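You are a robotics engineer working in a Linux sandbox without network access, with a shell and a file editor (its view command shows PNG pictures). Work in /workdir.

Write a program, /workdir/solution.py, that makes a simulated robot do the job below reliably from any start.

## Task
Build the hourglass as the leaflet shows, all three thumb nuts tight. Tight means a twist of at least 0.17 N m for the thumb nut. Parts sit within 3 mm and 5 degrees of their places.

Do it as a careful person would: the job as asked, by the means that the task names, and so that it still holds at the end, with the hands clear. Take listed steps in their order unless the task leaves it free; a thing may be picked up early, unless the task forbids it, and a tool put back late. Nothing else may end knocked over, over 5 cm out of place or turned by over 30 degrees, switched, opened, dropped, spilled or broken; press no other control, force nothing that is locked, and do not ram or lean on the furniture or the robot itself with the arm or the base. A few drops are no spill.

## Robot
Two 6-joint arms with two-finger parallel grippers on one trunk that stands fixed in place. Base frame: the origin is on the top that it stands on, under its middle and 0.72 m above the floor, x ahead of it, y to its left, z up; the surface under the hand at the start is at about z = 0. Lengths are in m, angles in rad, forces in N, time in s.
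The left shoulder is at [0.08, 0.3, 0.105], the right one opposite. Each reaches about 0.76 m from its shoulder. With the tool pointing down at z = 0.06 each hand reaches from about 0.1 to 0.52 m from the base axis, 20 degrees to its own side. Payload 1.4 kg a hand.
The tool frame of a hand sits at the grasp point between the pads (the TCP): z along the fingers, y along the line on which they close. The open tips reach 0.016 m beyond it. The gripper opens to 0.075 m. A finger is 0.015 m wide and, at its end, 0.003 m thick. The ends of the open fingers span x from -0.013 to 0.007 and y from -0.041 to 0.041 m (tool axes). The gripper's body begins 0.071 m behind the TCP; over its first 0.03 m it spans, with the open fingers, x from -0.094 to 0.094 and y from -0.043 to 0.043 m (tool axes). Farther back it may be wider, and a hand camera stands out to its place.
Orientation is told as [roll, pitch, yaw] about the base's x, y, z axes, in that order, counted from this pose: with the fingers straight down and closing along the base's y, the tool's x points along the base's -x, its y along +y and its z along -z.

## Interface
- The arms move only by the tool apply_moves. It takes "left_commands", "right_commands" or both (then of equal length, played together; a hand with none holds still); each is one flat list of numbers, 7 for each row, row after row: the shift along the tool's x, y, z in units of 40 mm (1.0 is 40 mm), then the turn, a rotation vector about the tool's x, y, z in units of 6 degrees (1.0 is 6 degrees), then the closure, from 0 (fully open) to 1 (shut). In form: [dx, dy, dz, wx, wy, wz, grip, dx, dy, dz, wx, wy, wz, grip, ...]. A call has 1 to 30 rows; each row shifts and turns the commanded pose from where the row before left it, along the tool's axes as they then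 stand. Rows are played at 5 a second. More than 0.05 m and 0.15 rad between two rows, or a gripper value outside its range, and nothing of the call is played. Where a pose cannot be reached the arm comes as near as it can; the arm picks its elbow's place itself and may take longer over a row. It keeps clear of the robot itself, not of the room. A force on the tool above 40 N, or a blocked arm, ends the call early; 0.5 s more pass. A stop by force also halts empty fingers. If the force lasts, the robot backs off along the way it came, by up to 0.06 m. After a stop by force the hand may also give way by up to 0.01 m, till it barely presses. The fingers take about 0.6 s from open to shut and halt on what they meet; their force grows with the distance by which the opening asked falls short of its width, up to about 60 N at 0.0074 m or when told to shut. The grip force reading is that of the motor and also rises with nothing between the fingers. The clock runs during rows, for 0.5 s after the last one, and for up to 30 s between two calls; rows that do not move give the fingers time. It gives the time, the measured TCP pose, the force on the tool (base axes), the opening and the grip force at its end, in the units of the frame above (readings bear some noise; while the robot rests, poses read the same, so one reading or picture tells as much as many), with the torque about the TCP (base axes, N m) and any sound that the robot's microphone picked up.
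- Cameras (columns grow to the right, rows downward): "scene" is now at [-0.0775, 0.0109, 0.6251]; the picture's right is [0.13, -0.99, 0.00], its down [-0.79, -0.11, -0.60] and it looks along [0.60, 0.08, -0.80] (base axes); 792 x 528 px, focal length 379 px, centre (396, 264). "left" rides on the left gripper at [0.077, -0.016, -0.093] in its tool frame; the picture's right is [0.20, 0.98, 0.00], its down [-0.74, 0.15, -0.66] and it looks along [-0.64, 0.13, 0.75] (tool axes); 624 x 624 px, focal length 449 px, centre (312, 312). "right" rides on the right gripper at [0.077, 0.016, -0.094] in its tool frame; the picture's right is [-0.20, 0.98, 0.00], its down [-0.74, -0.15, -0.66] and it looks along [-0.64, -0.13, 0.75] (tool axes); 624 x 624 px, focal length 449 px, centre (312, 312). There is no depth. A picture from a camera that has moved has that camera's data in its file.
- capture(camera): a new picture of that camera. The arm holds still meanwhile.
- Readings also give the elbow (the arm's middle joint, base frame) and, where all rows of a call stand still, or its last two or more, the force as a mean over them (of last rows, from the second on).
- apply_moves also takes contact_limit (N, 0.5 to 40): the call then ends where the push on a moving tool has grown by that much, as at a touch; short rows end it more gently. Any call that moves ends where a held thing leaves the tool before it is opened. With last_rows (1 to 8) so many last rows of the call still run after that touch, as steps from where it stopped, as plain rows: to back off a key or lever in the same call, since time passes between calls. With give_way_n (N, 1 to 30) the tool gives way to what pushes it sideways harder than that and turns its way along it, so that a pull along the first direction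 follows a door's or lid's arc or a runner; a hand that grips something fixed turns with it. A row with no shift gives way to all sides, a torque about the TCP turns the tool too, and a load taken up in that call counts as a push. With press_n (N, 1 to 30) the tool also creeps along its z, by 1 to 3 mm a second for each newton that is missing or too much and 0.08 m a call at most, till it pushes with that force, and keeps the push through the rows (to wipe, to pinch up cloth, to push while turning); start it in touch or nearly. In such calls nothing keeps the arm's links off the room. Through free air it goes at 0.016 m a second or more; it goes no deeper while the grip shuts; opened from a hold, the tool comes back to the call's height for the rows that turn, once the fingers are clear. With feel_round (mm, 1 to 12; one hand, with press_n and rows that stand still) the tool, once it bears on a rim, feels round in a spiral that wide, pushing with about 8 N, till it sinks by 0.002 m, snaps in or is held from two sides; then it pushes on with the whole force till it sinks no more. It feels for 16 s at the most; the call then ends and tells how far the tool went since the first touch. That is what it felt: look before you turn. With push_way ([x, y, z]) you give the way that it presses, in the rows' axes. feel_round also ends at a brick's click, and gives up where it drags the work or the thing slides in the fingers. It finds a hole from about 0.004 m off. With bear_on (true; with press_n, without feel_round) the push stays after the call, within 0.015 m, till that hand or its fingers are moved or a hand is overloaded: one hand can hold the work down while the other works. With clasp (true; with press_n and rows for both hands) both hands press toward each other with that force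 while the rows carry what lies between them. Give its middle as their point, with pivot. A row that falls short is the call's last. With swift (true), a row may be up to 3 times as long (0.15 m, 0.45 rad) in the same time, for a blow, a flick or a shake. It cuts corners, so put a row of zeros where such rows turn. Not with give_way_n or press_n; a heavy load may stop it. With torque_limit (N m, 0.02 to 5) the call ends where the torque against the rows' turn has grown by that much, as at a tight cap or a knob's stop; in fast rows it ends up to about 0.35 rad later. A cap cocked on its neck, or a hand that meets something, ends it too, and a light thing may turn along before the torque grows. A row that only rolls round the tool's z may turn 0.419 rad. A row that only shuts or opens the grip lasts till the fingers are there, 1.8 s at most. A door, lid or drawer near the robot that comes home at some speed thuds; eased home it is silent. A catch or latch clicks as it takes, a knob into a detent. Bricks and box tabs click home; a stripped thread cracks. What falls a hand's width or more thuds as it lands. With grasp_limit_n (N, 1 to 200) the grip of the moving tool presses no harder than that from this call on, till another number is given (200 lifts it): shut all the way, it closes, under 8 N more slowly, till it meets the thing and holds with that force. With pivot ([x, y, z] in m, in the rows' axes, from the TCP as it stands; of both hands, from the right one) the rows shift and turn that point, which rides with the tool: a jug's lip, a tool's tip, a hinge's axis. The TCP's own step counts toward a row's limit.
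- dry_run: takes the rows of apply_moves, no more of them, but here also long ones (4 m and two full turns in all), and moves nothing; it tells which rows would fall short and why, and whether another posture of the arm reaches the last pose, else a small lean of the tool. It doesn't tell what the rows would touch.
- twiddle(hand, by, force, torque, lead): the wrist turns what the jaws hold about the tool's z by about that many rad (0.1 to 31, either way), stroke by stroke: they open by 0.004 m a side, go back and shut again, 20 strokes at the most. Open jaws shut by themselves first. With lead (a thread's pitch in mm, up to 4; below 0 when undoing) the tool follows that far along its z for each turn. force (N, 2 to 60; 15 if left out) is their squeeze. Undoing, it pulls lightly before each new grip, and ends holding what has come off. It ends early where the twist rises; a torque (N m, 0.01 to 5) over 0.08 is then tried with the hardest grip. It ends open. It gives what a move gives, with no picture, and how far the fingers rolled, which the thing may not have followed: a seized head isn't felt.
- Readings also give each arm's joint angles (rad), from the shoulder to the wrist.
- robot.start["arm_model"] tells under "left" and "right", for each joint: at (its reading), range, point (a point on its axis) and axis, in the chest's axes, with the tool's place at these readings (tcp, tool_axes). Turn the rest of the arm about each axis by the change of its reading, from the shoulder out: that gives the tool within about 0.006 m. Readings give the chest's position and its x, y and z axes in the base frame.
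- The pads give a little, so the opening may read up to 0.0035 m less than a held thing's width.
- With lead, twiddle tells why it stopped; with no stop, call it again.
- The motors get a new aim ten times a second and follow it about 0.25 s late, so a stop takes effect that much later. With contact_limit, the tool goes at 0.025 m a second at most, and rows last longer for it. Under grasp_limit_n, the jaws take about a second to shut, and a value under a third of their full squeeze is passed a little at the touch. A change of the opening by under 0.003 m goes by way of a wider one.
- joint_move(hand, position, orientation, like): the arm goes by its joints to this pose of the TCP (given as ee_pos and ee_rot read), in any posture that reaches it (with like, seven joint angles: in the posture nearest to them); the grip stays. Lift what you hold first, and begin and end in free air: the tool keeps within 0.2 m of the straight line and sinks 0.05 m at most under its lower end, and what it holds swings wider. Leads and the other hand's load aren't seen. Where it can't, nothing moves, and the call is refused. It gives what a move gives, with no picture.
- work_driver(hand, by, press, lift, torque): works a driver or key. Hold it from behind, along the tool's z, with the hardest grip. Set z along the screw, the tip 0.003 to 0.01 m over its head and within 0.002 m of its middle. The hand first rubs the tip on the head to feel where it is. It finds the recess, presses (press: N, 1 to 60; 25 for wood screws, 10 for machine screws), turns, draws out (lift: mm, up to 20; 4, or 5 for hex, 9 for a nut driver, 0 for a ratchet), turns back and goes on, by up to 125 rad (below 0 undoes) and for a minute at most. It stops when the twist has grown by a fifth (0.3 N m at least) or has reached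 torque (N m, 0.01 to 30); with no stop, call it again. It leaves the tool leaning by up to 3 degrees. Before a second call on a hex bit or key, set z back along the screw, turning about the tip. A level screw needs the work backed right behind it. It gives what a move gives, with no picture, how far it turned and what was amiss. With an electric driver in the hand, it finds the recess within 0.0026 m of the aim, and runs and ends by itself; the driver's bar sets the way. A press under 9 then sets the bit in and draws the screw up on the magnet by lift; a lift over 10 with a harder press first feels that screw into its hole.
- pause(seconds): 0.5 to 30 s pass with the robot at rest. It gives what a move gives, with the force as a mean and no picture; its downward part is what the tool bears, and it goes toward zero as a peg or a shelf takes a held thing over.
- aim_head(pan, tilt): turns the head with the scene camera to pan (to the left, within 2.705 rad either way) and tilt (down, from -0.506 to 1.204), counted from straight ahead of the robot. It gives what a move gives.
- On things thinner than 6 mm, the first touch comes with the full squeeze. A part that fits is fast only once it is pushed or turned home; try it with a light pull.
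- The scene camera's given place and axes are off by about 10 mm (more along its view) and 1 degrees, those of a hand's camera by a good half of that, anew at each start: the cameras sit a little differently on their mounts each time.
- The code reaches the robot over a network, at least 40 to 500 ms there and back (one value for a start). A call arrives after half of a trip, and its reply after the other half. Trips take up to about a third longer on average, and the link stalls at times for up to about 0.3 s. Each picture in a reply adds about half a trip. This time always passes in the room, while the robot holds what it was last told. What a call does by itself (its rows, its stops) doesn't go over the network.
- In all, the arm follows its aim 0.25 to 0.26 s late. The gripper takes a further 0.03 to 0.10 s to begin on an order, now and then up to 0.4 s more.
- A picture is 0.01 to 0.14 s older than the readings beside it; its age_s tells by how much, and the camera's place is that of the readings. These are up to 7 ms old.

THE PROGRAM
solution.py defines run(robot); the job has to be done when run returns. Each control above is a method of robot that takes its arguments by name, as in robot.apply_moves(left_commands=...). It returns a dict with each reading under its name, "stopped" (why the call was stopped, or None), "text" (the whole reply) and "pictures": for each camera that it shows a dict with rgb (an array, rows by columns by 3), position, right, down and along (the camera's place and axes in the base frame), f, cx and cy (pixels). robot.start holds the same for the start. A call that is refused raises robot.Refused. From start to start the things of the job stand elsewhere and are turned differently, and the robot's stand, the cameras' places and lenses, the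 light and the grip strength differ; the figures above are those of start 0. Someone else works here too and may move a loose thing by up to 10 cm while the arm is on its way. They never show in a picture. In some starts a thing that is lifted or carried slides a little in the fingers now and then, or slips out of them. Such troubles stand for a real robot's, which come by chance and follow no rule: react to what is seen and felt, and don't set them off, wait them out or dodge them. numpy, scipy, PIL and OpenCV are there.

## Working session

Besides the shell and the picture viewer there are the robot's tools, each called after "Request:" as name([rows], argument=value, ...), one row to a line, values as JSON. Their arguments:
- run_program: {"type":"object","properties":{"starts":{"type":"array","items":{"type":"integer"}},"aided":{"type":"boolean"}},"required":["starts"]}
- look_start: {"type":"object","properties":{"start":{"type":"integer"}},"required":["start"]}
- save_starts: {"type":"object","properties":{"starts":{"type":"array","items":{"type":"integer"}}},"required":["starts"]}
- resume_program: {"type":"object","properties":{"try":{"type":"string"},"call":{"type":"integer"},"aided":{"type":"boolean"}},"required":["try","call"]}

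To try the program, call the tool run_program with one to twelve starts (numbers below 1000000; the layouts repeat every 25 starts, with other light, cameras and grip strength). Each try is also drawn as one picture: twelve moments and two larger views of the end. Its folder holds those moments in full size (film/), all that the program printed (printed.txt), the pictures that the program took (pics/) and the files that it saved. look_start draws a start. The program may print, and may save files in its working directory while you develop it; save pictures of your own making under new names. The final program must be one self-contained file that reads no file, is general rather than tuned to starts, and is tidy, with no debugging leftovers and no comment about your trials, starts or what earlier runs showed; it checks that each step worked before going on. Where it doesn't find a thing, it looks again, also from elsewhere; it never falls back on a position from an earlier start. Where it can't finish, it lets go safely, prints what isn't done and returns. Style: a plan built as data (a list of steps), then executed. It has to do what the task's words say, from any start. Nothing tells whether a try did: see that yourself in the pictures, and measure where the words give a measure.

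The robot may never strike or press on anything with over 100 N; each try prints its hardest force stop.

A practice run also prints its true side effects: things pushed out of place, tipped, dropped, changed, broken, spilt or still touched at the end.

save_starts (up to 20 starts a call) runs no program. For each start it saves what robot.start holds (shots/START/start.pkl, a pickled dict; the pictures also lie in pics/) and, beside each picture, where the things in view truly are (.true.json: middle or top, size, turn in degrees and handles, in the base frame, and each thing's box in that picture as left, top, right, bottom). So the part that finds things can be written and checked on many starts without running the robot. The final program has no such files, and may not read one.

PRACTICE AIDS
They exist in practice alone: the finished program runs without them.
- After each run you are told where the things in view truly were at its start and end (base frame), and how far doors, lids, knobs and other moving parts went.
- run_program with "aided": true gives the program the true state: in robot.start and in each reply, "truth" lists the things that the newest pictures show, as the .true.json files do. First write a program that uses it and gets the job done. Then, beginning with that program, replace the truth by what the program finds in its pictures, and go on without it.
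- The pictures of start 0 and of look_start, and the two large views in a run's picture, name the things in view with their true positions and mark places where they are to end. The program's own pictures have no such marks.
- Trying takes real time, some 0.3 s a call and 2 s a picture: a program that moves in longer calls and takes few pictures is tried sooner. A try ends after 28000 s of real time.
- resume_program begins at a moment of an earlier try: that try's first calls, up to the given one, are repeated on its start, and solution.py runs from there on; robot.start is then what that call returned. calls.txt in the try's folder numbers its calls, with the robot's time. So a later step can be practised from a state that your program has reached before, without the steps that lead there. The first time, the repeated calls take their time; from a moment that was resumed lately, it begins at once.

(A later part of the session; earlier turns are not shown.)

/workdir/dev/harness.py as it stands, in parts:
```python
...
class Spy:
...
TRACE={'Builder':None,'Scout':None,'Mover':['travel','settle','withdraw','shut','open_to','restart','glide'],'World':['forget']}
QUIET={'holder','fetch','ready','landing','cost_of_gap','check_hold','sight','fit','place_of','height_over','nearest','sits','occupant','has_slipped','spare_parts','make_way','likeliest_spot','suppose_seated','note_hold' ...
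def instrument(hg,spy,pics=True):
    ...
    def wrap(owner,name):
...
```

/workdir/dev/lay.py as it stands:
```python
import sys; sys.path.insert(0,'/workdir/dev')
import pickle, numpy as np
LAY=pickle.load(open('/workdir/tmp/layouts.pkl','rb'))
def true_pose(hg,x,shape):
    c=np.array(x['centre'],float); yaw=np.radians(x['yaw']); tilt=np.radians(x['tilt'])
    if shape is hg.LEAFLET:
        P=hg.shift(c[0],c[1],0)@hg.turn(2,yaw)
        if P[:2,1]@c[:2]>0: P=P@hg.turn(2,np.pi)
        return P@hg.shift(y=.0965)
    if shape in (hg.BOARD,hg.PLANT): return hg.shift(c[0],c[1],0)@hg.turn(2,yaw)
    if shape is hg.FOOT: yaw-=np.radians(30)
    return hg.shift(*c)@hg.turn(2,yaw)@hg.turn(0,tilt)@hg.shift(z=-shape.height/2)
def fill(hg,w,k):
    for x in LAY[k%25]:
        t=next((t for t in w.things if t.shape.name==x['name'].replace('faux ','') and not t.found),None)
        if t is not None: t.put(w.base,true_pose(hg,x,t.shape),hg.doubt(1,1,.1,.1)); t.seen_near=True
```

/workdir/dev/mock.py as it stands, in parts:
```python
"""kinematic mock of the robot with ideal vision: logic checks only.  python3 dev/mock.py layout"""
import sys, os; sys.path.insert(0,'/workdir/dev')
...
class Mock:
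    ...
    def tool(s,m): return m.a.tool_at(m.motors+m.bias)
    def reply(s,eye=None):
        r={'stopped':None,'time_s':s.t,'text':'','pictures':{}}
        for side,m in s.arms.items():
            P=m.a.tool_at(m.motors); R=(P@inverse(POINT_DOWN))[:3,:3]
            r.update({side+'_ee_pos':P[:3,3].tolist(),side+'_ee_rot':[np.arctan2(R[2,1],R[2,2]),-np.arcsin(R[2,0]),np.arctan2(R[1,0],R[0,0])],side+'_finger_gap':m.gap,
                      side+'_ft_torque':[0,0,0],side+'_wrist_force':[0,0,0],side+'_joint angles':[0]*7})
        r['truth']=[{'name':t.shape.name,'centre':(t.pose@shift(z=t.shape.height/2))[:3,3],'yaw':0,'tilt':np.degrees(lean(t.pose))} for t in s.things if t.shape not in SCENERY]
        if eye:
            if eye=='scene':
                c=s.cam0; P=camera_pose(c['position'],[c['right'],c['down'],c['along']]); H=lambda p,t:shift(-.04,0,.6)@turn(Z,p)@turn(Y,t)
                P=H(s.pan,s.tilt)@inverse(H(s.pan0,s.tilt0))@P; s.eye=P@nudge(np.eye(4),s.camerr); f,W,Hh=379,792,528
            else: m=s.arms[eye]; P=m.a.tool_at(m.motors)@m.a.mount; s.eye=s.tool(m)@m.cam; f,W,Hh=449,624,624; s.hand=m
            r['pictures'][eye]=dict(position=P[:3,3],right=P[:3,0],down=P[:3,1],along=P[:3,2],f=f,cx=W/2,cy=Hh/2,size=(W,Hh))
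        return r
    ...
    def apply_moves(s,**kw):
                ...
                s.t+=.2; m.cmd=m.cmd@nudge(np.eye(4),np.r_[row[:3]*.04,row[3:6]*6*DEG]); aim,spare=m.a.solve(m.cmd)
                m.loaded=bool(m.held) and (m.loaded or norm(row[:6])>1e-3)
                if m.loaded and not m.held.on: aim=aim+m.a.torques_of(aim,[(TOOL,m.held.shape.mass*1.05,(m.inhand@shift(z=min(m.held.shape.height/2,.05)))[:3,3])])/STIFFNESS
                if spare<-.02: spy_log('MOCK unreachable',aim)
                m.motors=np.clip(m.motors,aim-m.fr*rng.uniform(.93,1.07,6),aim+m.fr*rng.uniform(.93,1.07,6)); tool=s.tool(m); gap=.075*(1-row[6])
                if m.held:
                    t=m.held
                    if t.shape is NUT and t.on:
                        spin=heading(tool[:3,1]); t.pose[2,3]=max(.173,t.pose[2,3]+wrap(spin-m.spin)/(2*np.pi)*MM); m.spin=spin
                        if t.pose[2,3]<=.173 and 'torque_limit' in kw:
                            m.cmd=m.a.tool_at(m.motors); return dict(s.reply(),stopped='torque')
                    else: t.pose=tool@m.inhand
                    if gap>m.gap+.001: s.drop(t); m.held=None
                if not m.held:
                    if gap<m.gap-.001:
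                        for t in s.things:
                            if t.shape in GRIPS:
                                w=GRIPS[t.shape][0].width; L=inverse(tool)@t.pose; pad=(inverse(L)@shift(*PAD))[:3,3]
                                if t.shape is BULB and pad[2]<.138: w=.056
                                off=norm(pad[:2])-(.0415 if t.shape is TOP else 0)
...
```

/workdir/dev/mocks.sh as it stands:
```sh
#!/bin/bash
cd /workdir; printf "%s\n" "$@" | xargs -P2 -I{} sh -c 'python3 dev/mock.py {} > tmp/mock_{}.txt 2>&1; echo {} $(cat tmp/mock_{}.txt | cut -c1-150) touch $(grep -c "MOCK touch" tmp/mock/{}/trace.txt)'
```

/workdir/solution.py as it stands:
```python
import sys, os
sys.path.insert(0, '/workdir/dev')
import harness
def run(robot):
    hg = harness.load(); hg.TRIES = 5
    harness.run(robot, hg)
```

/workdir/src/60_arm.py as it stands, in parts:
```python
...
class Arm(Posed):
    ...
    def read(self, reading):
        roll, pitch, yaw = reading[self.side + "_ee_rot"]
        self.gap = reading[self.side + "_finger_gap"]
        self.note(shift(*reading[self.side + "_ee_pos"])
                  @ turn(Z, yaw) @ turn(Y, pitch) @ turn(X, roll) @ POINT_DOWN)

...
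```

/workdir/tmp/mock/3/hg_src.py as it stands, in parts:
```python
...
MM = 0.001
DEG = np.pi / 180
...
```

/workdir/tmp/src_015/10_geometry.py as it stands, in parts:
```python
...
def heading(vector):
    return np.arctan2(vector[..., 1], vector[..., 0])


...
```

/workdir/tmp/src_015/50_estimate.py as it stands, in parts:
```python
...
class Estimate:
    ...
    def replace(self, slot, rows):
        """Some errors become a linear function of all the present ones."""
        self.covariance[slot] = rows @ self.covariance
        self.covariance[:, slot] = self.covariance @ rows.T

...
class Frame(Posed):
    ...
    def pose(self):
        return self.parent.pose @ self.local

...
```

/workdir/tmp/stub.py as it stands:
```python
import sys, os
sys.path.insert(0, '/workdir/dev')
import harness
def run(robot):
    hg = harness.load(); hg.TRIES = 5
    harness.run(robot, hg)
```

```bash
cd /workdir; cat src/60_arm.py src/82_motion.py
```

```text
# -------------------------------------------------------------------- arms

CAMERA_AXES = np.array([[0.203, 0.9792, 0], [-0.7384, 0.1531, -0.6567], [-0.6431, 0.1332, 0.7541]])
CAMERA_PLACES = {"left": (0.0773, -0.0161, -0.094), "right": (0.0775, 0.016, -0.0925)}
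CAMERA_BODY = Solid.box((-0.016, 0.016), (-0.016, 0.016), (-0.026, 0.002))
BASES = {"left": np.array([0.06, 0.3, 0.0]), "right": np.array([0.06, -0.3, 0.0])}
# The robot keeps its hand, as if open, out of boxes about its base and links: centre, half sizes.
GUARD_BOXES = np.array([[(0, 0, 0), (36, 103, 53)], [(8, 0, 91), (44, 33, 29)],
                        [(2, 0, 136), (37, 18, 161)]]) * MM
HAND_SECTIONS = np.array([(15, -9, 6, 43), (-14, -29, 7, 44), (-59, -96, 5, 63), (-91, -92, -3, 58)])
GUARDED_HAND = np.array([(x, side * y, z) for ends in zip(HAND_SECTIONS, HAND_SECTIONS[1:])
                         for z, least, most, y in np.linspace(*ends, 3)
                         for x in np.linspace(least, most, 3) for side in (-1, 0, 1)]) * MM
LINK_MASSES = [(1, 1.3, (0, 0, UPPER_ARM / 2)), (2, 1.0, (0, 0, FOREARM / 2)),
               (3, 0.45, (0, 0, WRIST / 2)), (5, 0.9, (0.008, 0, 0.06))]
OFFSET_DOUBT = np.array([1.5, 1.8, 2.0, 2.2, 2.0, 2.5]) * DEG
SLACK_DOUBT = np.array([0.1, 0.12, 0.15, 0.2, 0.15, 0.2]) * DEG
FLEX = np.array([0, 0.05, 0.2, 0.3, 0.2, 0]) * DEG    # per N m
FLEX_DOUBT = np.array([0, 0.08, 0.25, 0.5, 0.4, 0.4]) * DEG


def orthonormal(matrix):
    left, _, right = np.linalg.svd(matrix)
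    return left @ right


def camera_pose(position, axes):
    pose = shift(*position)
    pose[:3, :3] = orthonormal(np.array(axes, float).T)
    return pose


def camera_mount(side):
    """The pose that a hand's camera is meant to have in the tool's frame."""
    sign = 1 if side == "left" else -1
    return camera_pose(CAMERA_PLACES[side], CAMERA_AXES * [1, sign, 1] * [[sign], [1], [1]])


class Arm(Posed):
    """An arm: what its motors read, where it truly is, and what it was last told.

    A true joint angle is the motor's plus a fixed offset, a slack that changes
    with the posture, and a flex that grows with the weight on the joint.
    """

    def __init__(self, estimate, side, reading):
        self.estimate, self.side = estimate, side
        self.sign = 1 if side == "left" else -1
        self.base = BASES[side]
        self.errors = np.array([np.zeros(6), np.zeros(6), FLEX])
        self.slot = estimate.enrol(self, np.r_[OFFSET_DOUBT, SLACK_DOUBT, FLEX_DOUBT])
        self.mount = camera_mount(side)
        self.camera = Frame(self, self.mount, doubt(5.5, 5.5, 0.45, 0.45))
        self.tips = Frame(self, np.eye(4), np.zeros(6))
        self.knows_tips = False
        self.held = self.motors = None
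        self.barred = []    # postures that the robot has declined
        self.read(reading)

    def tool_at(self, joints):
        return link_frames(self.base, joints)[..., TOOL, :, :]

    def solve(self, tools):
        """The joints for tool poses, and their room to the nearest limit (below 0: no way)."""
        joints, stretch = solve_joints(self.base, tools)
        motors = joints - self.errors[0]
        return joints, np.minimum(np.minimum(motors - LOWEST, HIGHEST - motors).min(-1), stretch)

    def read(self, reading):
        roll, pitch, yaw = reading[self.side + "_ee_rot"]
        self.gap = reading[self.side + "_finger_gap"]
        self.note(shift(*reading[self.side + "_ee_pos"])
                  @ turn(Z, yaw) @ turn(Y, pitch) @ turn(X, roll) @ POINT_DOWN)

    def note(self, tool):
        """Takes in the tool's pose as the motors tell it."""
        motors = self.solve(tool)[0]
        if self.motors is not None:
            keep = np.exp(-norm(motors - self.motors) / 0.8 - 0.002)
            self.estimate.loosen(slice(self.slot.start + 6, self.slot.start + 12),
                                 SLACK_DOUBT * np.sqrt(1 - keep ** 2), keep)
            self.errors[1] *= keep
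        self.motors = motors
        self.torques = self.weight_torques(motors) + self.load_torques(motors)
        self.correct(np.zeros(18))

    def torques_of(self, joints, masses):
        frames, twists = link_frames(self.base, joints), joint_twists(self.base, joints)
        torques = np.zeros(6)
        for link, mass, centre in masses:
            point = (frames[link] @ shift(*centre))[:3, 3]
            torques[:link + 1] -= 9.81 * mass * (twist_about(point) @ twists)[2, :link + 1]
        return torques

    def weight_torques(self, joints):
        return self.torques_of(joints, LINK_MASSES)

    def load_torques(self, joints):
        if self.held is None:
            return np.zeros(6)
        centre = (self.held.local @ shift(z=min(self.held.shape.height / 2, 0.05)))[:3, 3]
        return self.torques_of(joints, [(TOOL, self.held.shape.mass, centre)])

    def motors_for(self, joints):
        """The motor angles that give these true joint angles."""
        offset, slack, flex = self.errors
        return joints - offset - slack - flex * (self.weight_torques(joints)
                                                 + self.load_torques(joints))

    def correct(self, step):
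        self.errors += step.reshape(3, 6)
        offset, slack, flex = self.errors
        self.joints = self.motors + offset + slack + flex * self.torques
        self.frames = link_frames(self.base, self.joints)
        self.pose = self.frames[TOOL]
        self.twists = joint_twists(self.base, self.joints)

    def jacobian(self):
        rows = np.zeros((6, len(self.estimate.covariance)))
        rows[:, self.slot] = np.c_[self.twists, self.twists, self.twists * self.torques]
        return rows

    def body(self, gap):
        """Its solids as (name, link, pose on the link, solid)."""
        parts = [("link", link, np.eye(4), solid) for link, solid in LINKS]
        parts += [("palm", TOOL, np.eye(4), solid) for solid in (PALM, MOTOR)]
        parts.append(("camera", TOOL, self.camera.local, CAMERA_BODY))
        parts.append(("camera", TOOL, shift(0, self.mount[1, 3] / 2, 0), CAMERA_STALK))
        for side in (1, -1):
            aside = shift(y=side * gap / 2)
            parts += [("tip", TOOL, aside, FINGERTIPS[side]),
                      ("finger", TOOL, aside, FINGER_ROOTS[side])]
        return parts

    def guard_gaps(self, motors):
        """For each posture, how far the hand is from where the robot doesn't let it go."""
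        frames = link_frames(self.base, motors)
        points = np.vstack([GUARDED_HAND, carry(self.mount, CAMERA_BODY.corners)])
        zones = [(shift(*base), GUARD_BOXES[0]) for base in BASES.values()]
        zones += [(frames[:, link], GUARD_BOXES[link + 1]) for link in (0, 1)]
        gaps = np.ones(len(motors))
        for frame, (centre, halves) in zones:
            tools = shift(*-centre) @ inverse(frame) @ frames[:, TOOL]
            near = norm(np.maximum(abs(tools[:, :3, 3]) - halves, 0)) < 0.2
            beyond = abs(carry(tools[near], points)) - halves
            distances = norm(np.maximum(beyond, 0)) + np.minimum(beyond.max(-1), 0)
            gaps[near] = np.minimum(gaps[near], distances.min(1))
        return gaps - 5 * MM

    def balls(self):
        """Roughly the room that it takes, for the other arm."""
        knots = np.vstack([self.base, self.frames[[1, 2, 3, 5], :3, 3],
                           carry(self.pose, np.array([[-CRANK, 0, -0.07], [0, 0, -0.03]]))])
        centres = np.vstack([np.linspace(a, b, 6) for a, b in zip(knots, knots[1:])]
                            + [self.camera.pose[:3, 3]])
        return np.c_[centres, np.full(len(centres), 0.07)]
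# ------------------------------------------------------------------ motion

FRICTION = np.array([0.006, 0.013, 0.014, 0.017, 0.013, 0.012])   # as a lag, rad
STIFFNESS = np.array([80, 80, 80, 10, 10, 10])
LEAST_STEP = 0.0015
ROW_UNITS = np.repeat([40 * MM, 6 * DEG], 3)
JOINT_SETS = np.array(list(itertools.product((False, True), repeat=6))[1:])
FAST, GENTLE, SLOW = 42 * MM, 22 * MM, 7 * MM   # for each row


class Mover:
    """Drives one arm. Its joints are soft and stick, so each is aimed beyond its goal."""

    def __init__(self, world, arm):
        self.world, self.robot, self.arm = world, world.robot, arm
        self.aims = arm.motors.copy()
        self.ways = np.zeros(6, int)                            # how each joint last moved
        self.lags = np.array([0 * FRICTION, FRICTION, -FRICTION])   # indexed by way
        self.closure = 1 - min(arm.gap / FULL_GAP, 1)
        self.reading = None

    def room(self, gap=None, straddling=False):
        held = self.arm.held
        return Room(self.world, self.arm, gap or self.arm.gap, held and (held, held.local),
                    straddling=straddling)

    def play(self, aims, **options):
        """Sends the motors' aims, one for each row."""
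        arm, steps = self.arm, [self.aims]
        for aim in aims:
            whole = twist_to(arm.tool_at(aim), arm.tool_at(steps[-1]))
            count = int(max(norm(whole[:3]) / 0.045, norm(whole[3:]) / 0.135)) + 1
            steps += list(np.linspace(steps[-1], aim, count + 1)[1:])
        for chunk in np.array_split(steps[1:], (len(steps) + 28) // 30):
            tools = arm.tool_at(np.vstack([self.aims, chunk]))
            rows = [[*twist_to(step, np.eye(4)) / ROW_UNITS, self.closure]
                    for step in inverse(tools[:-1]) @ tools[1:]]
            commands = {arm.side + "_commands": np.ravel(rows).tolist()}
            if sweep(self.aims, chunk).max() > 30 * MM or arm.guard_gaps(chunk).min() < 10 * MM:
                self.rehearse(commands, chunk)
            self.reading, self.aims = self.robot.apply_moves(**commands, **options), chunk[-1]
            arm.read(self.reading)
            if self.reading["stopped"] or "out of reach" in self.reading["text"]:
                why = self.reading["stopped"] or "out of reach"
                self.restart()
                raise Stopped(f"the {arm.side} arm was stopped: {why}")

    def rehearse(self, commands, aims):
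        """Asks the robot whether it can play these rows."""
        answer = self.robot.dry_run(**commands).get(self.arm.side + " hand would fall short")
        first = re.search(r"row (\d+)", str(answer))
        if first:
            arm = self.arm
            arm.barred.append(aims[int(first[1]) - 1] + arm.joints - arm.motors)
            raise Barred(f"the {arm.side} arm can't go the way that was planned")

    def restart(self):
        """After a stop, makes the place where the hand is its aim."""
        side = self.arm.side
        self.aims, self.ways = self.arm.motors.copy(), np.zeros(6, int)
        try:
            self.arm.read(self.robot.joint_move(
                hand=side, position=list(self.reading[side + "_ee_pos"]),
                orientation=list(self.reading[side + "_ee_rot"]),
                like=list(self.reading[side + "_joint angles"])))
        except self.robot.Refused:
            pass

    def sag(self, joints):
        return self.arm.load_torques(joints) / STIFFNESS

    def lag(self):
        """How far each joint is aimed beyond where it is, apart from the load's weight."""
        return self.aims + self.sag(self.arm.joints) - self.arm.motors

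    def twist(self):
        """The clockwise torque about the vertical that the hand is read to exert."""
        return self.reading[self.arm.side + "_ft_torque"][Z]

    def follow(self, postures, pace=GENTLE, free=True, **options):
        """Moves through true postures at a pace, or a pace for each posture."""
        postures = np.vstack([self.arm.joints, postures])
        lengths = np.r_[0, np.cumsum(norm(np.diff(postures, axis=0) * LEVERS) + 1e-9)]
        paces = np.broadcast_to(pace, len(postures) - 1)
        aims, reached, moved, mark = [], postures[0], np.zeros(6, bool), 0.0
        before = self.arm.motors
        while mark < lengths[-1]:
            ahead = (lengths[1:] >= mark) & (lengths[:-1] <= mark + 50 * MM)
            mark += min(paces[ahead].min(), 10 * MM + mark, 3 * MM + 0.55 * (lengths[-1] - mark))
            joints = np.array([np.interp(mark, lengths, column) for column in postures.T])
            change = joints - reached
            going = (abs(change) > LEAST_STEP) | (moved & (change * self.ways > 0))
            self.ways = np.where(going, np.sign(change).astype(int), self.ways)
            reached, moved = np.where(going, joints, reached), moved | going
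            aim = self.arm.motors_for(reached) + self.lags[self.ways, range(6)] - self.sag(reached)
            aims.append(np.clip(np.where(moved, aim, self.aims), LOWEST, HIGHEST))
        self.play(aims + aims[-1:], **options)
        if free:
            self.learn_lags(before)

    def learn_lags(self, before):
        for joint, lag in enumerate(self.lag()):
            way = self.ways[joint]
            if (self.arm.motors[joint] - before[joint]) * way > LEAST_STEP:
                usual = way * FRICTION[joint]
                lag = np.clip(lag, usual - 1.2 * FRICTION[joint], usual + 1.2 * FRICTION[joint])
                self.lags[way, joint] += 0.6 * (lag - self.lags[way, joint])

    def travel(self, goal, gap=None):
        """Goes to a posture by a way that keeps clear of everything, with the jaws set so."""
        arm = self.arm
        gap = arm.gap if gap is None else gap
        widest = max(gap, arm.gap)
        if not arm.held and self.room(widest).clearance(arm.joints) < 6 * MM:
            self.withdraw(widest)
        if abs(gap - arm.gap) > 2 * MM:
            if self.room(widest).clearance(arm.joints) < 0:
                raise Trouble("there is no room to move the fingers")
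            self.open_to(gap)
        fastest = FAST if arm.held is None or arm.held.shape.mass < 0.1 else GENTLE
        for last in (False, False, False, True):
            room = self.room()
            postures = room.route(arm.joints, goal)
            paces = np.clip(SLOW + 0.8 * room.clearance(postures), SLOW, fastest)
            try:
                return self.follow(postures, paces)
            except Barred:
                if last or self.room().clearance(goal) < 0:
                    raise

    def glide(self, tools, pace=GENTLE, free=True, **options):
        """Moves the tool along straight lines through these poses."""
        poses = [self.arm.pose]
        for tool in np.reshape(tools, (-1, 4, 4)):
            whole = twist_to(tool, poses[-1])
            count = int(norm(whole[:3]) / (15 * MM) + norm(whole[3:]) / 0.1) + 1
            poses += list(nudge(poses[-1], np.linspace(0, 1, count + 1)[1:, None] * whole))
        postures, spare = self.arm.solve(np.array(poses[1:]))
        if spare.min() < -0.01:
            raise Trouble("the hand can't go straight on from here")
        self.follow(postures, pace, free, **options)

    def withdraw(self, gap=None):
        """Draws the hand straight out of a tight spot, to where it has room for this gap."""
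        back = -self.arm.pose[:3, 2]
        level = unit(back * [1, 1, 0])
        ways = unit(np.array([UP, back, UP + back, level + 0.2 * UP, level + UP]))
        lengths = np.arange(5, 200, 10) * MM
        tools = shift(*(ways[:, None] * lengths[:, None]).T).swapaxes(0, 1) @ self.arm.pose
        postures, spare = self.arm.solve(tools)
        clear = self.room(straddling=True).clearance(postures)
        costs = np.cumsum(np.where(spare > 0.02, np.exp(-clear / (4 * MM)) + 0.1, np.inf), 1)
        costs += 30 * np.exp(-self.room(gap).clearance(postures) / (10 * MM))
        way, end = np.unravel_index(costs.argmin(), costs.shape)
        if np.isfinite(costs[way, end]):
            self.follow(postures[way, :end + 1], GENTLE * 0.7)

    def rise(self, height=0.29):
        """Lifts the hand straight up; it must lean outward to get so high."""
        start, postures = self.arm.pose, []
        outward = turn(Z, self.arm.joints[0])
        leans = outward @ turn(Y, -np.arange(0, 1.2, 0.01)) @ inverse(outward)
        for z in np.linspace(start[2, 3], height, 12)[1:]:
            tools = leans @ start
            tools[:, :3, 3] = *start[:2, 3], z
            joints, spare = self.arm.solve(tools)
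            postures.append(joints[(spare > 0.04).argmax()])
        self.follow(np.array(postures))

    def settle(self, goal, point, scale):
        """Brings the tool to the goal by small steps of as few joints as will do.

        The scale maps an error, as a twist about the point, to one that is small
        enough below 1. Gives whether it became so.
        """
        scale = scale @ twist_about(point)
        stuck = np.zeros(6)
        for _ in range(7):
            error = scale @ twist_about(-self.arm.pose[:3, 3]) @ twist_to(goal, self.arm.pose)
            if norm(error) < 1:
                return True
            steps = self.best_steps(scale @ self.arm.twists, error)
            ways = np.sign(steps).astype(int)
            onward = ways == self.ways
            lags = np.where(onward, ways * np.maximum(ways * self.lag(), 0.6 * FRICTION),
                            0.8 * self.lags[ways, range(6)])
            aim = self.arm.motors + steps + lags + stuck * ways - self.sag(self.arm.joints)
            aim = np.clip(np.where(ways != 0, aim, self.aims), LOWEST, HIGHEST)
            before, self.ways = self.arm.motors, np.where(ways != 0, ways, self.ways)
            self.play([aim, aim])
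            self.learn_lags(before)
            stuck = 0.001 * ((ways != 0) & (abs(self.arm.motors - before) < 0.0002))
        return False

    def best_steps(self, effects, error):
        """Steps that undo the error, counting what each joint adds by stopping inexactly."""
        columns = effects * JOINT_SETS[:, None]
        rows = np.swapaxes(columns, 1, 2)
        steps = np.linalg.solve(rows @ columns + np.eye(6) / 0.05 ** 2, rows @ error[:, None])
        left = error - (columns @ steps)[..., 0]
        scatter = np.where(steps[..., 0] * self.ways > 0, 0.0008, 0.0016) * norm(rows)
        return steps[(dot(left, left) + dot(scatter, scatter)).argmin(), :, 0]

    def shut(self, force):
        self.closure = 1.0
        self.play([self.aims] * 2, grasp_limit_n=force)

    def open_to(self, gap):
        self.closure = 1 - min(gap / FULL_GAP, 1)
        self.play([self.aims])


def tolerance(across, up, tilt, spin):
    """A scale for Mover.settle, from mm and degrees."""
    return np.diag(1 / doubt(across, up, tilt, spin))
```

```bash
cd /workdir; python3 - <<'E'
p='dev/mock.py'; s=open(p).read()
s=s.replace("side+'_ft_torque':[0,0,0]","side+'_ft_torque':[0,0,.05+getattr(m.held,'tw',0)]")
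s=s.replace("""spin=heading(tool[:3,1]); t.pose[2,3]=max(.173,t.pose[2,3]+wrap(spin-m.spin)/(2*np.pi)*MM); m.spin=spin
                        if t.pose[2,3]<=.173 and 'torque_limit' in kw:""","""spin=heading(tool[:3,1])
                        if t.pose[2,3]<=.173: t.tw=min(.3,getattr(t,'tw',0)+max(0,-wrap(spin-m.spin))/DEG*.0046)
                        t.pose[2,3]=max(.173,t.pose[2,3]+wrap(spin-m.spin)/(2*np.pi)*MM); m.spin=spin
                        if getattr(t,'tw',0)>.12 and 'torque_limit' in kw:""")
open(p,'w').write(s)
p='dev/harness.py'; s=open(p).read()
s=s.replace("'is_on','strokes'}","'is_on','strokes','holds','wring'}")
open(p,'w').write(s)
E
sed -i 's/TRIES = 5/TRIES = 7/' solution.py tmp/stub.py; time dev/mocks.sh 1 9
```

```text
9 The hourglass is built. step 17 calls 1158 t 1777 cpu 180 retries 0 touch 0
1 The hourglass is built. step 17 calls 1056 t 1780 cpu 183 retries 0 touch 0
real	3m7.338s
user	6m2.126s
sys	0m1.035s
```

```bash
cd /workdir; cat src/85_grasp.py
```

```text
# ------------------------------------------------------------------ grasps

SPINS = np.arange(0, 360, 10) * DEG
HOVER = 60 * MM
REGRASP = 6.0   # the cost of setting a part down and taking it again
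HAND_AXES = np.array([hand_axes(azimuth * DEG, tilt * DEG) @ turn(Z, roll * DEG)
                      for azimuth in range(0, 360, 15) for tilt in (12, 22, 32, 45, 60)
                      for roll in range(0, 360, 20)])
SHUT_FINGERS = np.array([[x, y * thickness, z] for y in (-1, 1) for back in (0, 1)
                         for z, least, thickness in np.linspace((16, -7, 3), (-12, -28, 7), 12)
                         for x in [least if back else 7]]) * MM


@dataclass
class Grip:
    """A way to hold a part: the tool's pose in the part's frame, and the jaws' settings."""
    tool: np.ndarray
    width: float
    opening: float
    force: float
    penalty: float
    fits: bool = True   # whether it may serve to fit the part, not just to move it about


def pinches(width, opening, force, tilts, tip_heights, asides=(0,)):
    """Grips across an upright part, with the fingertips down to some heights (mm, degrees)."""
    grips = []
    for tilt, (rank, height), aside in itertools.product(tilts, enumerate(tip_heights), asides):
        tool = hand_axes(0, tilt * DEG)
        tool[:3, 3] = -tool[:3, :3] @ PAD + [0, aside * MM, 0]
        tool[2, 3] += height * MM - carry(tool, FINGERTIPS[1].corners)[:, 2].min()
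        grips.append(Grip(tool, width * MM, opening * MM, force,
                          0.3 * rank + abs(tilt - 27) / 60))
    return grips


def clasps(width, opening, force, tilts, height, short, fits=True, skews=(0,)):
    """Grips for a lying part, at a height on its axis, with the pads so far short of the axis."""
    return [Grip(shift(z=height * MM) @ hand_axes(0, tilt * DEG) @ turn(Z, askew * DEG)
                 @ shift(*-PAD - short * MM * UP),
                 width * MM, opening * MM, force, 1.5 + abs(askew) / 12, fits)
            for tilt, askew in itertools.product(tilts, skews)]


def in_view(grips):
    """Lets only such grips fit a part as show the hand's camera the rod below it."""
    depths = np.arange(0, 100, 2) * MM
    for grip in grips:
        rod = carry(inverse(grip.tool @ camera_mount("left")), -np.outer(depths, UP))
        depth = depths[(abs(rod[:, :2]) < 0.67 * rod[:, 2:]).all(1)].max(initial=0)
        grip.fits = depth >= 26 * MM
        grip.penalty += grip.fits * 8 * np.exp(-depth / (20 * MM))
    return grips


GRIPS = {
    CORK: pinches(40, 58, 10, (-30, -22, -15, 0, 12, 20, 27, 34, 40, 45), (2.5,)),
    BULB: (pinches(24, 46, 36, (20, 27, 35, 45, 60, 75), (142,))
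           + clasps(56, 70, 32, (30, 45, 60, 75, 90, 105, 120, -45, -60, -75, -90), 123, -3, False)
           + clasps(56, 70, 32, (75, 90, 105, 120, 135, -60, -75, -90), 29, -3, False)
           + [grip for height in (123, 29) for grip in clasps(
               56, 70, 32, (60, 75, 90, 105, 120, -60, -75, -90, -105), height, -3, False, (-22, 22))]),
    COLLAR: in_view(pinches(19.6, 40, 20, (-15, 0, 12, 20, 27, 34, 42, 55, 65), (13,))
                    + clasps(19.6, 40, 20, (40, 60, 75, 90, 105, 125), 15, 3)),
    COLUMN: in_view(pinches(16, 38, 20, (20, 27, 35, 45, 55), (32, 44, 58))
                    + pinches(16, 38, 20, (27, 45, 60, 75), (75, 95))
                    + clasps(16, 38, 20, (45, 60, 75, 90, 105, 125), 36, 4)
                    + clasps(16, 38, 20, (45, 60, 75, 90, 105, 125), 80, 4)),
    TOP: pinches(53, 72, 45, (12, 17, 22, 27, 33), (3,), (41.5, -41.5)),
    NUT: in_view(pinches(24, 44, 15, (-15, 0, 12, 17, 22, 27, 33, 45, 55), (2,))
                 + clasps(24, 44, 15, (40, 60, 75, 90, 110, -135), 9, 1)),
}
STROKE_STEP = 5 * DEG
STROKE_GRIPS = pinches(24, 40, 20, (12, 17, 22, 27, 33, 45), (3,))


@dataclass
class Seat:
    """Where a part belongs on the foot, and the ways by which it can be brought there."""
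    shape: Shape
    pose: np.ndarray
    ways: list              # each a list of shifts from the seat, ending with none
    entry: float            # the height above the seat at which it must be in line
    slides: bool = False    # whether it may slide down the last stretch by itself
    mate: Shape = None      # the loose part, fitted before, that it must be in line with


@dataclass
class Approach:
    """Postures that lead the hand to a part or a seat."""
    cost: float
    postures: np.ndarray = None
    spin: float = 0.0
    way: np.ndarray = None


@dataclass
class Pick:
    """Which arm takes which part, and how."""
    cost: float
    arm: Arm = None
    part: Thing = None
    grip: Grip = None
    approach: Approach = None


def cheapest(options):
    return min(options, key=lambda option: option.cost)


def stations(corners, step=20 * MM):
    """Points along a broken line."""
    corners = np.array(corners, float)
    return np.vstack([corners[0]] + [np.linspace(a, b, int(norm(b - a) / step) + 2)[1:]
                                     for a, b in zip(corners, corners[1:])])


def posture_costs(room, tools, reserve=0.0):
    """Postures for tool poses, and a cost that is infinite where they can't be taken.

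    The reserve is an angle to keep from the joints' limits for what is not known yet.
    """
    joints, spare = room.arm.solve(tools)
    spare = spare - reserve
    usable = spare > 0.03
    clear = np.zeros(spare.shape)
    if usable.any():
        clear[usable] = room.clearance(joints[usable])
    costs = 8 * np.exp(-np.maximum(clear, 0) / (5 * MM)) + 3 * np.exp(-abs(spare) / 0.1)
    return joints, np.where(usable & (clear > 0.5 * MM), costs, np.inf)


def pick_approaches(world, arm, part, grip):
    """For each spin about the part's axis, the way down to this grip."""
    spins = SPINS
    if abs(part.pose[2, 2]) < 0.9:
        spins = heading(part.pose[2]) + np.r_[-30:31:10, 150:211:10] * DEG
    grasps = part.pose @ turn(Z, spins) @ grip.tool
    summit = max(carry(part.pose, solid.corners)[:, 2].max() for solid in part.shape.solids)
    hover = max(HOVER, summit - grasps[0, 2, 3] + 35 * MM)
    room = Room(world, arm, grip.opening, touched=[part])
    joints, costs = posture_costs(room, shift(z=np.linspace(hover, 0, 5)) @ grasps[:, None])
    costs = costs.max(1) + 6 * abs(grasps[:, 2, 1]) + grip.penalty
    return [Approach(*entry) for entry in zip(costs, joints, spins)]


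def seat_approaches(world, arm, part, in_hand, gap, seat, spins, reserve):
    """For each spin about the seat's axis, the best way to bring a held part there."""
    room = Room(world, arm, gap, (part, in_hand), grazed=world.assembly())
    best = [Approach(np.inf)] * len(spins)
    for rank, way in enumerate(seat.ways):
        way = stations(way, 12 * MM if seat.slides else 20 * MM)
        poses = shift(*way.T) @ (seat.pose @ turn(Z, spins))[:, None]
        joints, costs = posture_costs(room, world.foot.pose @ poses @ inverse(in_hand), reserve)
        costs = np.maximum.accumulate(costs, 1) + 0.2 * (rank > 0)
        may_stop = way[:, 2] < seat.entry - 15 * MM if seat.slides else norm(way) < 1e-9
        costs = np.where(may_stop, costs + way[:, 2] / (25 * MM), np.inf)
        for i, end in enumerate(costs.argmin(1)):
            if costs[i, end] < best[i].cost:
                best[i] = Approach(costs[i, end], joints[i, :end + 1], spins[i], way[:end + 1])
    return best


def seat_spins(shape):
    return np.arange(3) * 120 * DEG if shape is TOP else SPINS


def fitting_costs(world, arm, part, grip, seat):
    """For each spin about the seat's axis, how hard it is to fit a part held by this grip."""
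    if not grip.fits:
        return np.full(len(SPINS), np.inf)
    landings = seat_approaches(world, arm, part, inverse(grip.tool), grip.width + 8 * MM, seat,
                               SPINS, 0.03)
    return np.array([landing.cost for landing in landings])


class Places:
    """Free places on the table, where a part can be set down to be taken in another way."""

    def __init__(self, world, part):
        self.world, self.part, shape = world, part, part.shape
        bench = Solid([[x + aside, y - aside, z] for x, y, _ in world.bench + [world.foot.middle]
                       for z in (-1, 1) for aside in (-0.02, 0.02)])
        spots = np.array(list(itertools.product(np.arange(0, 0.6, 0.02),
                                                np.arange(-0.7, 0.7, 0.02), [0])))
        reach = np.min([norm(spots - arm.base) for arm in world.arms.values()], 0)
        spots = spots[(bench.distance(spots) < 0.02) & (reach > 0.2) & (reach < 0.5)]
        balls = np.vstack([HEAD_POLE] + [balls_of(thing.shape, thing.pose)
                                         for thing in world.found() if thing is not part])
        room = (norm(spots[:, None, :2] - balls[:, :2]) - balls[:, 3]).min(1) - shape.radius
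        chosen = []
        for i in np.argsort(-room):
            if room[i] > 25 * MM and (norm(spots[chosen] - spots[i]) > 0.07).all():
                chosen.append(i)
        rests = [np.eye(4)]
        if shape not in (CORK, TOP):
            rests += [shift(z=shape.radius) @ turn(Z, yaw) @ turn(Y, np.pi / 2)
                      @ shift(z=-shape.height / 2) for yaw in np.arange(0, 360, 30) * DEG]
        places = list(itertools.product(chosen[:16], rests))
        self.poses = np.reshape([shift(*spots[i]) @ rest @ turn(Z, SPINS[::2])
                                 for i, rest in places], (-1, len(SPINS) // 2, 4, 4))
        self.penalties = np.array([3 * np.exp(-room[i] / 0.05) + lean(rest) for i, rest in places])

    def reaching(self, arm, in_hand, gap):
        """For each place and spin, the cost of holding the part there."""
        room = Room(self.world, arm, gap, (self.part, in_hand), touched=[self.part])
        tools = self.poses @ inverse(in_hand)
        level = abs(tools[..., 2, 1]) < 0.25
        costs = np.full(level.shape, np.inf)
        costs[level] = posture_costs(room, shift(z=[0, HOVER]) @ tools[level][:, None])[1].max(1)
        return costs + self.penalties[:, None]

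    def onward(self, seat):
        """What it costs to get the part to the seat from each (arm, grip), and from each place."""
        holds = list(itertools.product(self.world.arms.values(), GRIPS[seat.shape]))
        table = np.array([self.reaching(arm, inverse(grip.tool), grip.opening).min(1) + grip.penalty
                          for arm, grip in holds])
        from_holds = direct = np.array([fitting_costs(self.world, arm, self.part, grip, seat).min()
                                        for arm, grip in holds])
        for _ in range(3):
            from_places = (table + from_holds[:, None]).min(0) + REGRASP
            from_holds = np.minimum(direct, (table + from_places).min(1, initial=np.inf))
        return from_holds, from_places


def choose_pick(world, parts, seat, by_table=False):
    """The pick that serves best for both taking and fitting, maybe by way of the table."""
    best = Pick(np.inf)
    onward = Places(world, parts[0]).onward(seat)[0] if by_table else None
    for i, (arm, grip) in enumerate(itertools.product(world.arms.values(), GRIPS[seat.shape])):
        picks = [(part, pick) for part in parts if norm(part.middle - arm.base) < 0.8
                 and (grip.fits or by_table)
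                 for pick in pick_approaches(world, arm, part, grip) if pick.cost < best.cost]
        if not picks:
            continue
        costs = onward[[i]] if by_table else fitting_costs(world, arm, picks[0][0], grip, seat)
        for part, pick in picks:
            fitting = costs
            if seat.shape is TOP and not by_table:
                fitting = costs[abs(wrap(SPINS - pick.spin, 120 * DEG)) < 5 * DEG]
            best = cheapest([best, Pick(pick.cost + fitting.min(), arm, part, grip, pick)])
    return best


def pushes(world, arm, ring, start, goal):
    """The best way for the shut fingertips to push a ring over the foot.

    Gives the cost, and the tool's pose when it touches the ring at the start.
    """
    way = unit((goal - start) * [1, 1, 0])
    tips = carry(HAND_AXES, SHUT_FINGERS)
    heights = tips[..., 2] - tips[..., 2].min(1, keepdims=True)
    ahead = tips @ way
    low = np.where(heights < 7.5 * MM, ahead, -1)
    weights = np.exp((low - low.max(1, keepdims=True)) / (0.7 * MM))[..., None]
    front = (weights * tips).sum(1) / weights.sum(1)
    tools = HAND_AXES.copy()
    tools[:, :3, 3] = start - CORK.radius * way - front
    tools[:, 2, 3] = FOOT_HEIGHT + 2 * MM - tips[..., 2].min(1)
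    tools = tools[np.where(heights < 14 * MM, ahead, -1).max(1) < low.max(1) + MM]
    steps = np.outer([-8 * MM, norm((goal - start)[:2])], way)
    joints, costs = posture_costs(Room(world, arm, 0.0, touched=[ring], grazed=[world.foot]),
                                  shift(*steps.T) @ tools[:, None])
    costs = costs.max(1) - 2 * np.exp(-norm((joints[:, 0] - arm.joints) * LEVERS) / 0.05)
    return costs.min(), tools[costs.argmin()]


def choose_press(world, top):
    """The arm and the tool's pose for pressing the top's higher side with the shut fingertips."""
    high = heading(-top.pose[:3, 2])
    spots = (top.pose @ shift(z=TOP.height))[:3, 3] + np.array(
        [turn(Z, high + aside)[:3, 0] for aside in (0, -0.6, 0.6)]) * 32 * MM
    tips = carry(HAND_AXES, SHUT_FINGERS)
    lowest = tips[range(len(tips)), tips[..., 2].argmin(1)]
    tools = np.tile(HAND_AXES, (len(spots), 1, 1))
    tools[:, :3, 3] = (spots[:, None] - lowest).reshape(-1, 3)
    options = []
    for arm in world.arms.values():
        room = Room(world, arm, 0.0, touched=[top], grazed=world.all_of(CORK) + [world.bulb])
        costs = posture_costs(room, shift(z=np.array([25 * MM, 0])) @ tools[:, None])[1].max(1)
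        costs += 4 * lean(tools @ POINT_DOWN)
        options.append((costs.min(), arm, tools[costs.argmin()]))
    cost, arm, tool = min(options, key=lambda option: option[0])
    if np.isinf(cost):
        raise Trouble("the fingers can't get at the marble top")
    return arm, tool


def choose_stroke(world, nut):
    """The arm, the grip and the spins, from first to last, that turn a nut farthest clockwise."""
    best, most = None, 15 * DEG
    for arm, grip in itertools.product(world.arms.values(), STROKE_GRIPS):
        room = Room(world, arm, grip.opening, touched=[nut], grazed=[world.top])
        spins = heading(nut.middle - arm.base) + np.arange(18, -19, -1) * STROKE_STEP
        tools = shift(*nut.pose[:3, 3]) @ turn(Z, spins) @ grip.tool
        costs = posture_costs(room, shift(z=np.array([0, 12 * MM])) @ tools[:, None])[1]
        free = costs.max(1) < 4.5
        for fits, run in itertools.groupby(range(len(spins)), free.item):
            run = spins[list(run)]
            if fits and run[0] - run[-1] - 4 * grip.penalty ** 2 > most:
                best, most = (arm, grip, run), run[0] - run[-1] - 4 * grip.penalty ** 2
    if best is None:
        raise Trouble("the hand has no room to turn the thumb nut")
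    return best


def from_above(shape, x, y, z, entry, slides=False, mate=None):
    """A seat that is reached straight down from over the rods."""
    way = [(0, 0, ROD_TOP + 14 * MM - z), (0, 0, 0)]
    return Seat(shape, shift(x, y, z), [way], entry, slides, mate)


def between_rods(shape, z, entry, mate=None):
    """A seat in the foot's recess, reached from above or through a gap between the rods."""
    seat = from_above(shape, 0, 0, z, entry, mate=mate)
    low = entry + 14 * MM
    seat.ways += [[(*-2 * rod, low), (0, 0, low), (0, 0, 0)] for rod in RODS]
    return seat


def in_gap(rod):
    """A place for a cork ring on the foot, in the gap opposite a rod."""
    ways = [[(*-out * rod, up * MM), (0, 0, 12 * MM), (0, 0, 0)]
            for out, up in ((0.6, 30), (0.8, 14), (0, 55))]
    return Seat(CORK, shift(*-1.08 * rod, FOOT_HEIGHT), ways, 0.0)


def on_rod(shape, rod, z):
    return from_above(shape, *RODS[rod], z, ROD_TOP - z, shape is not NUT)
```

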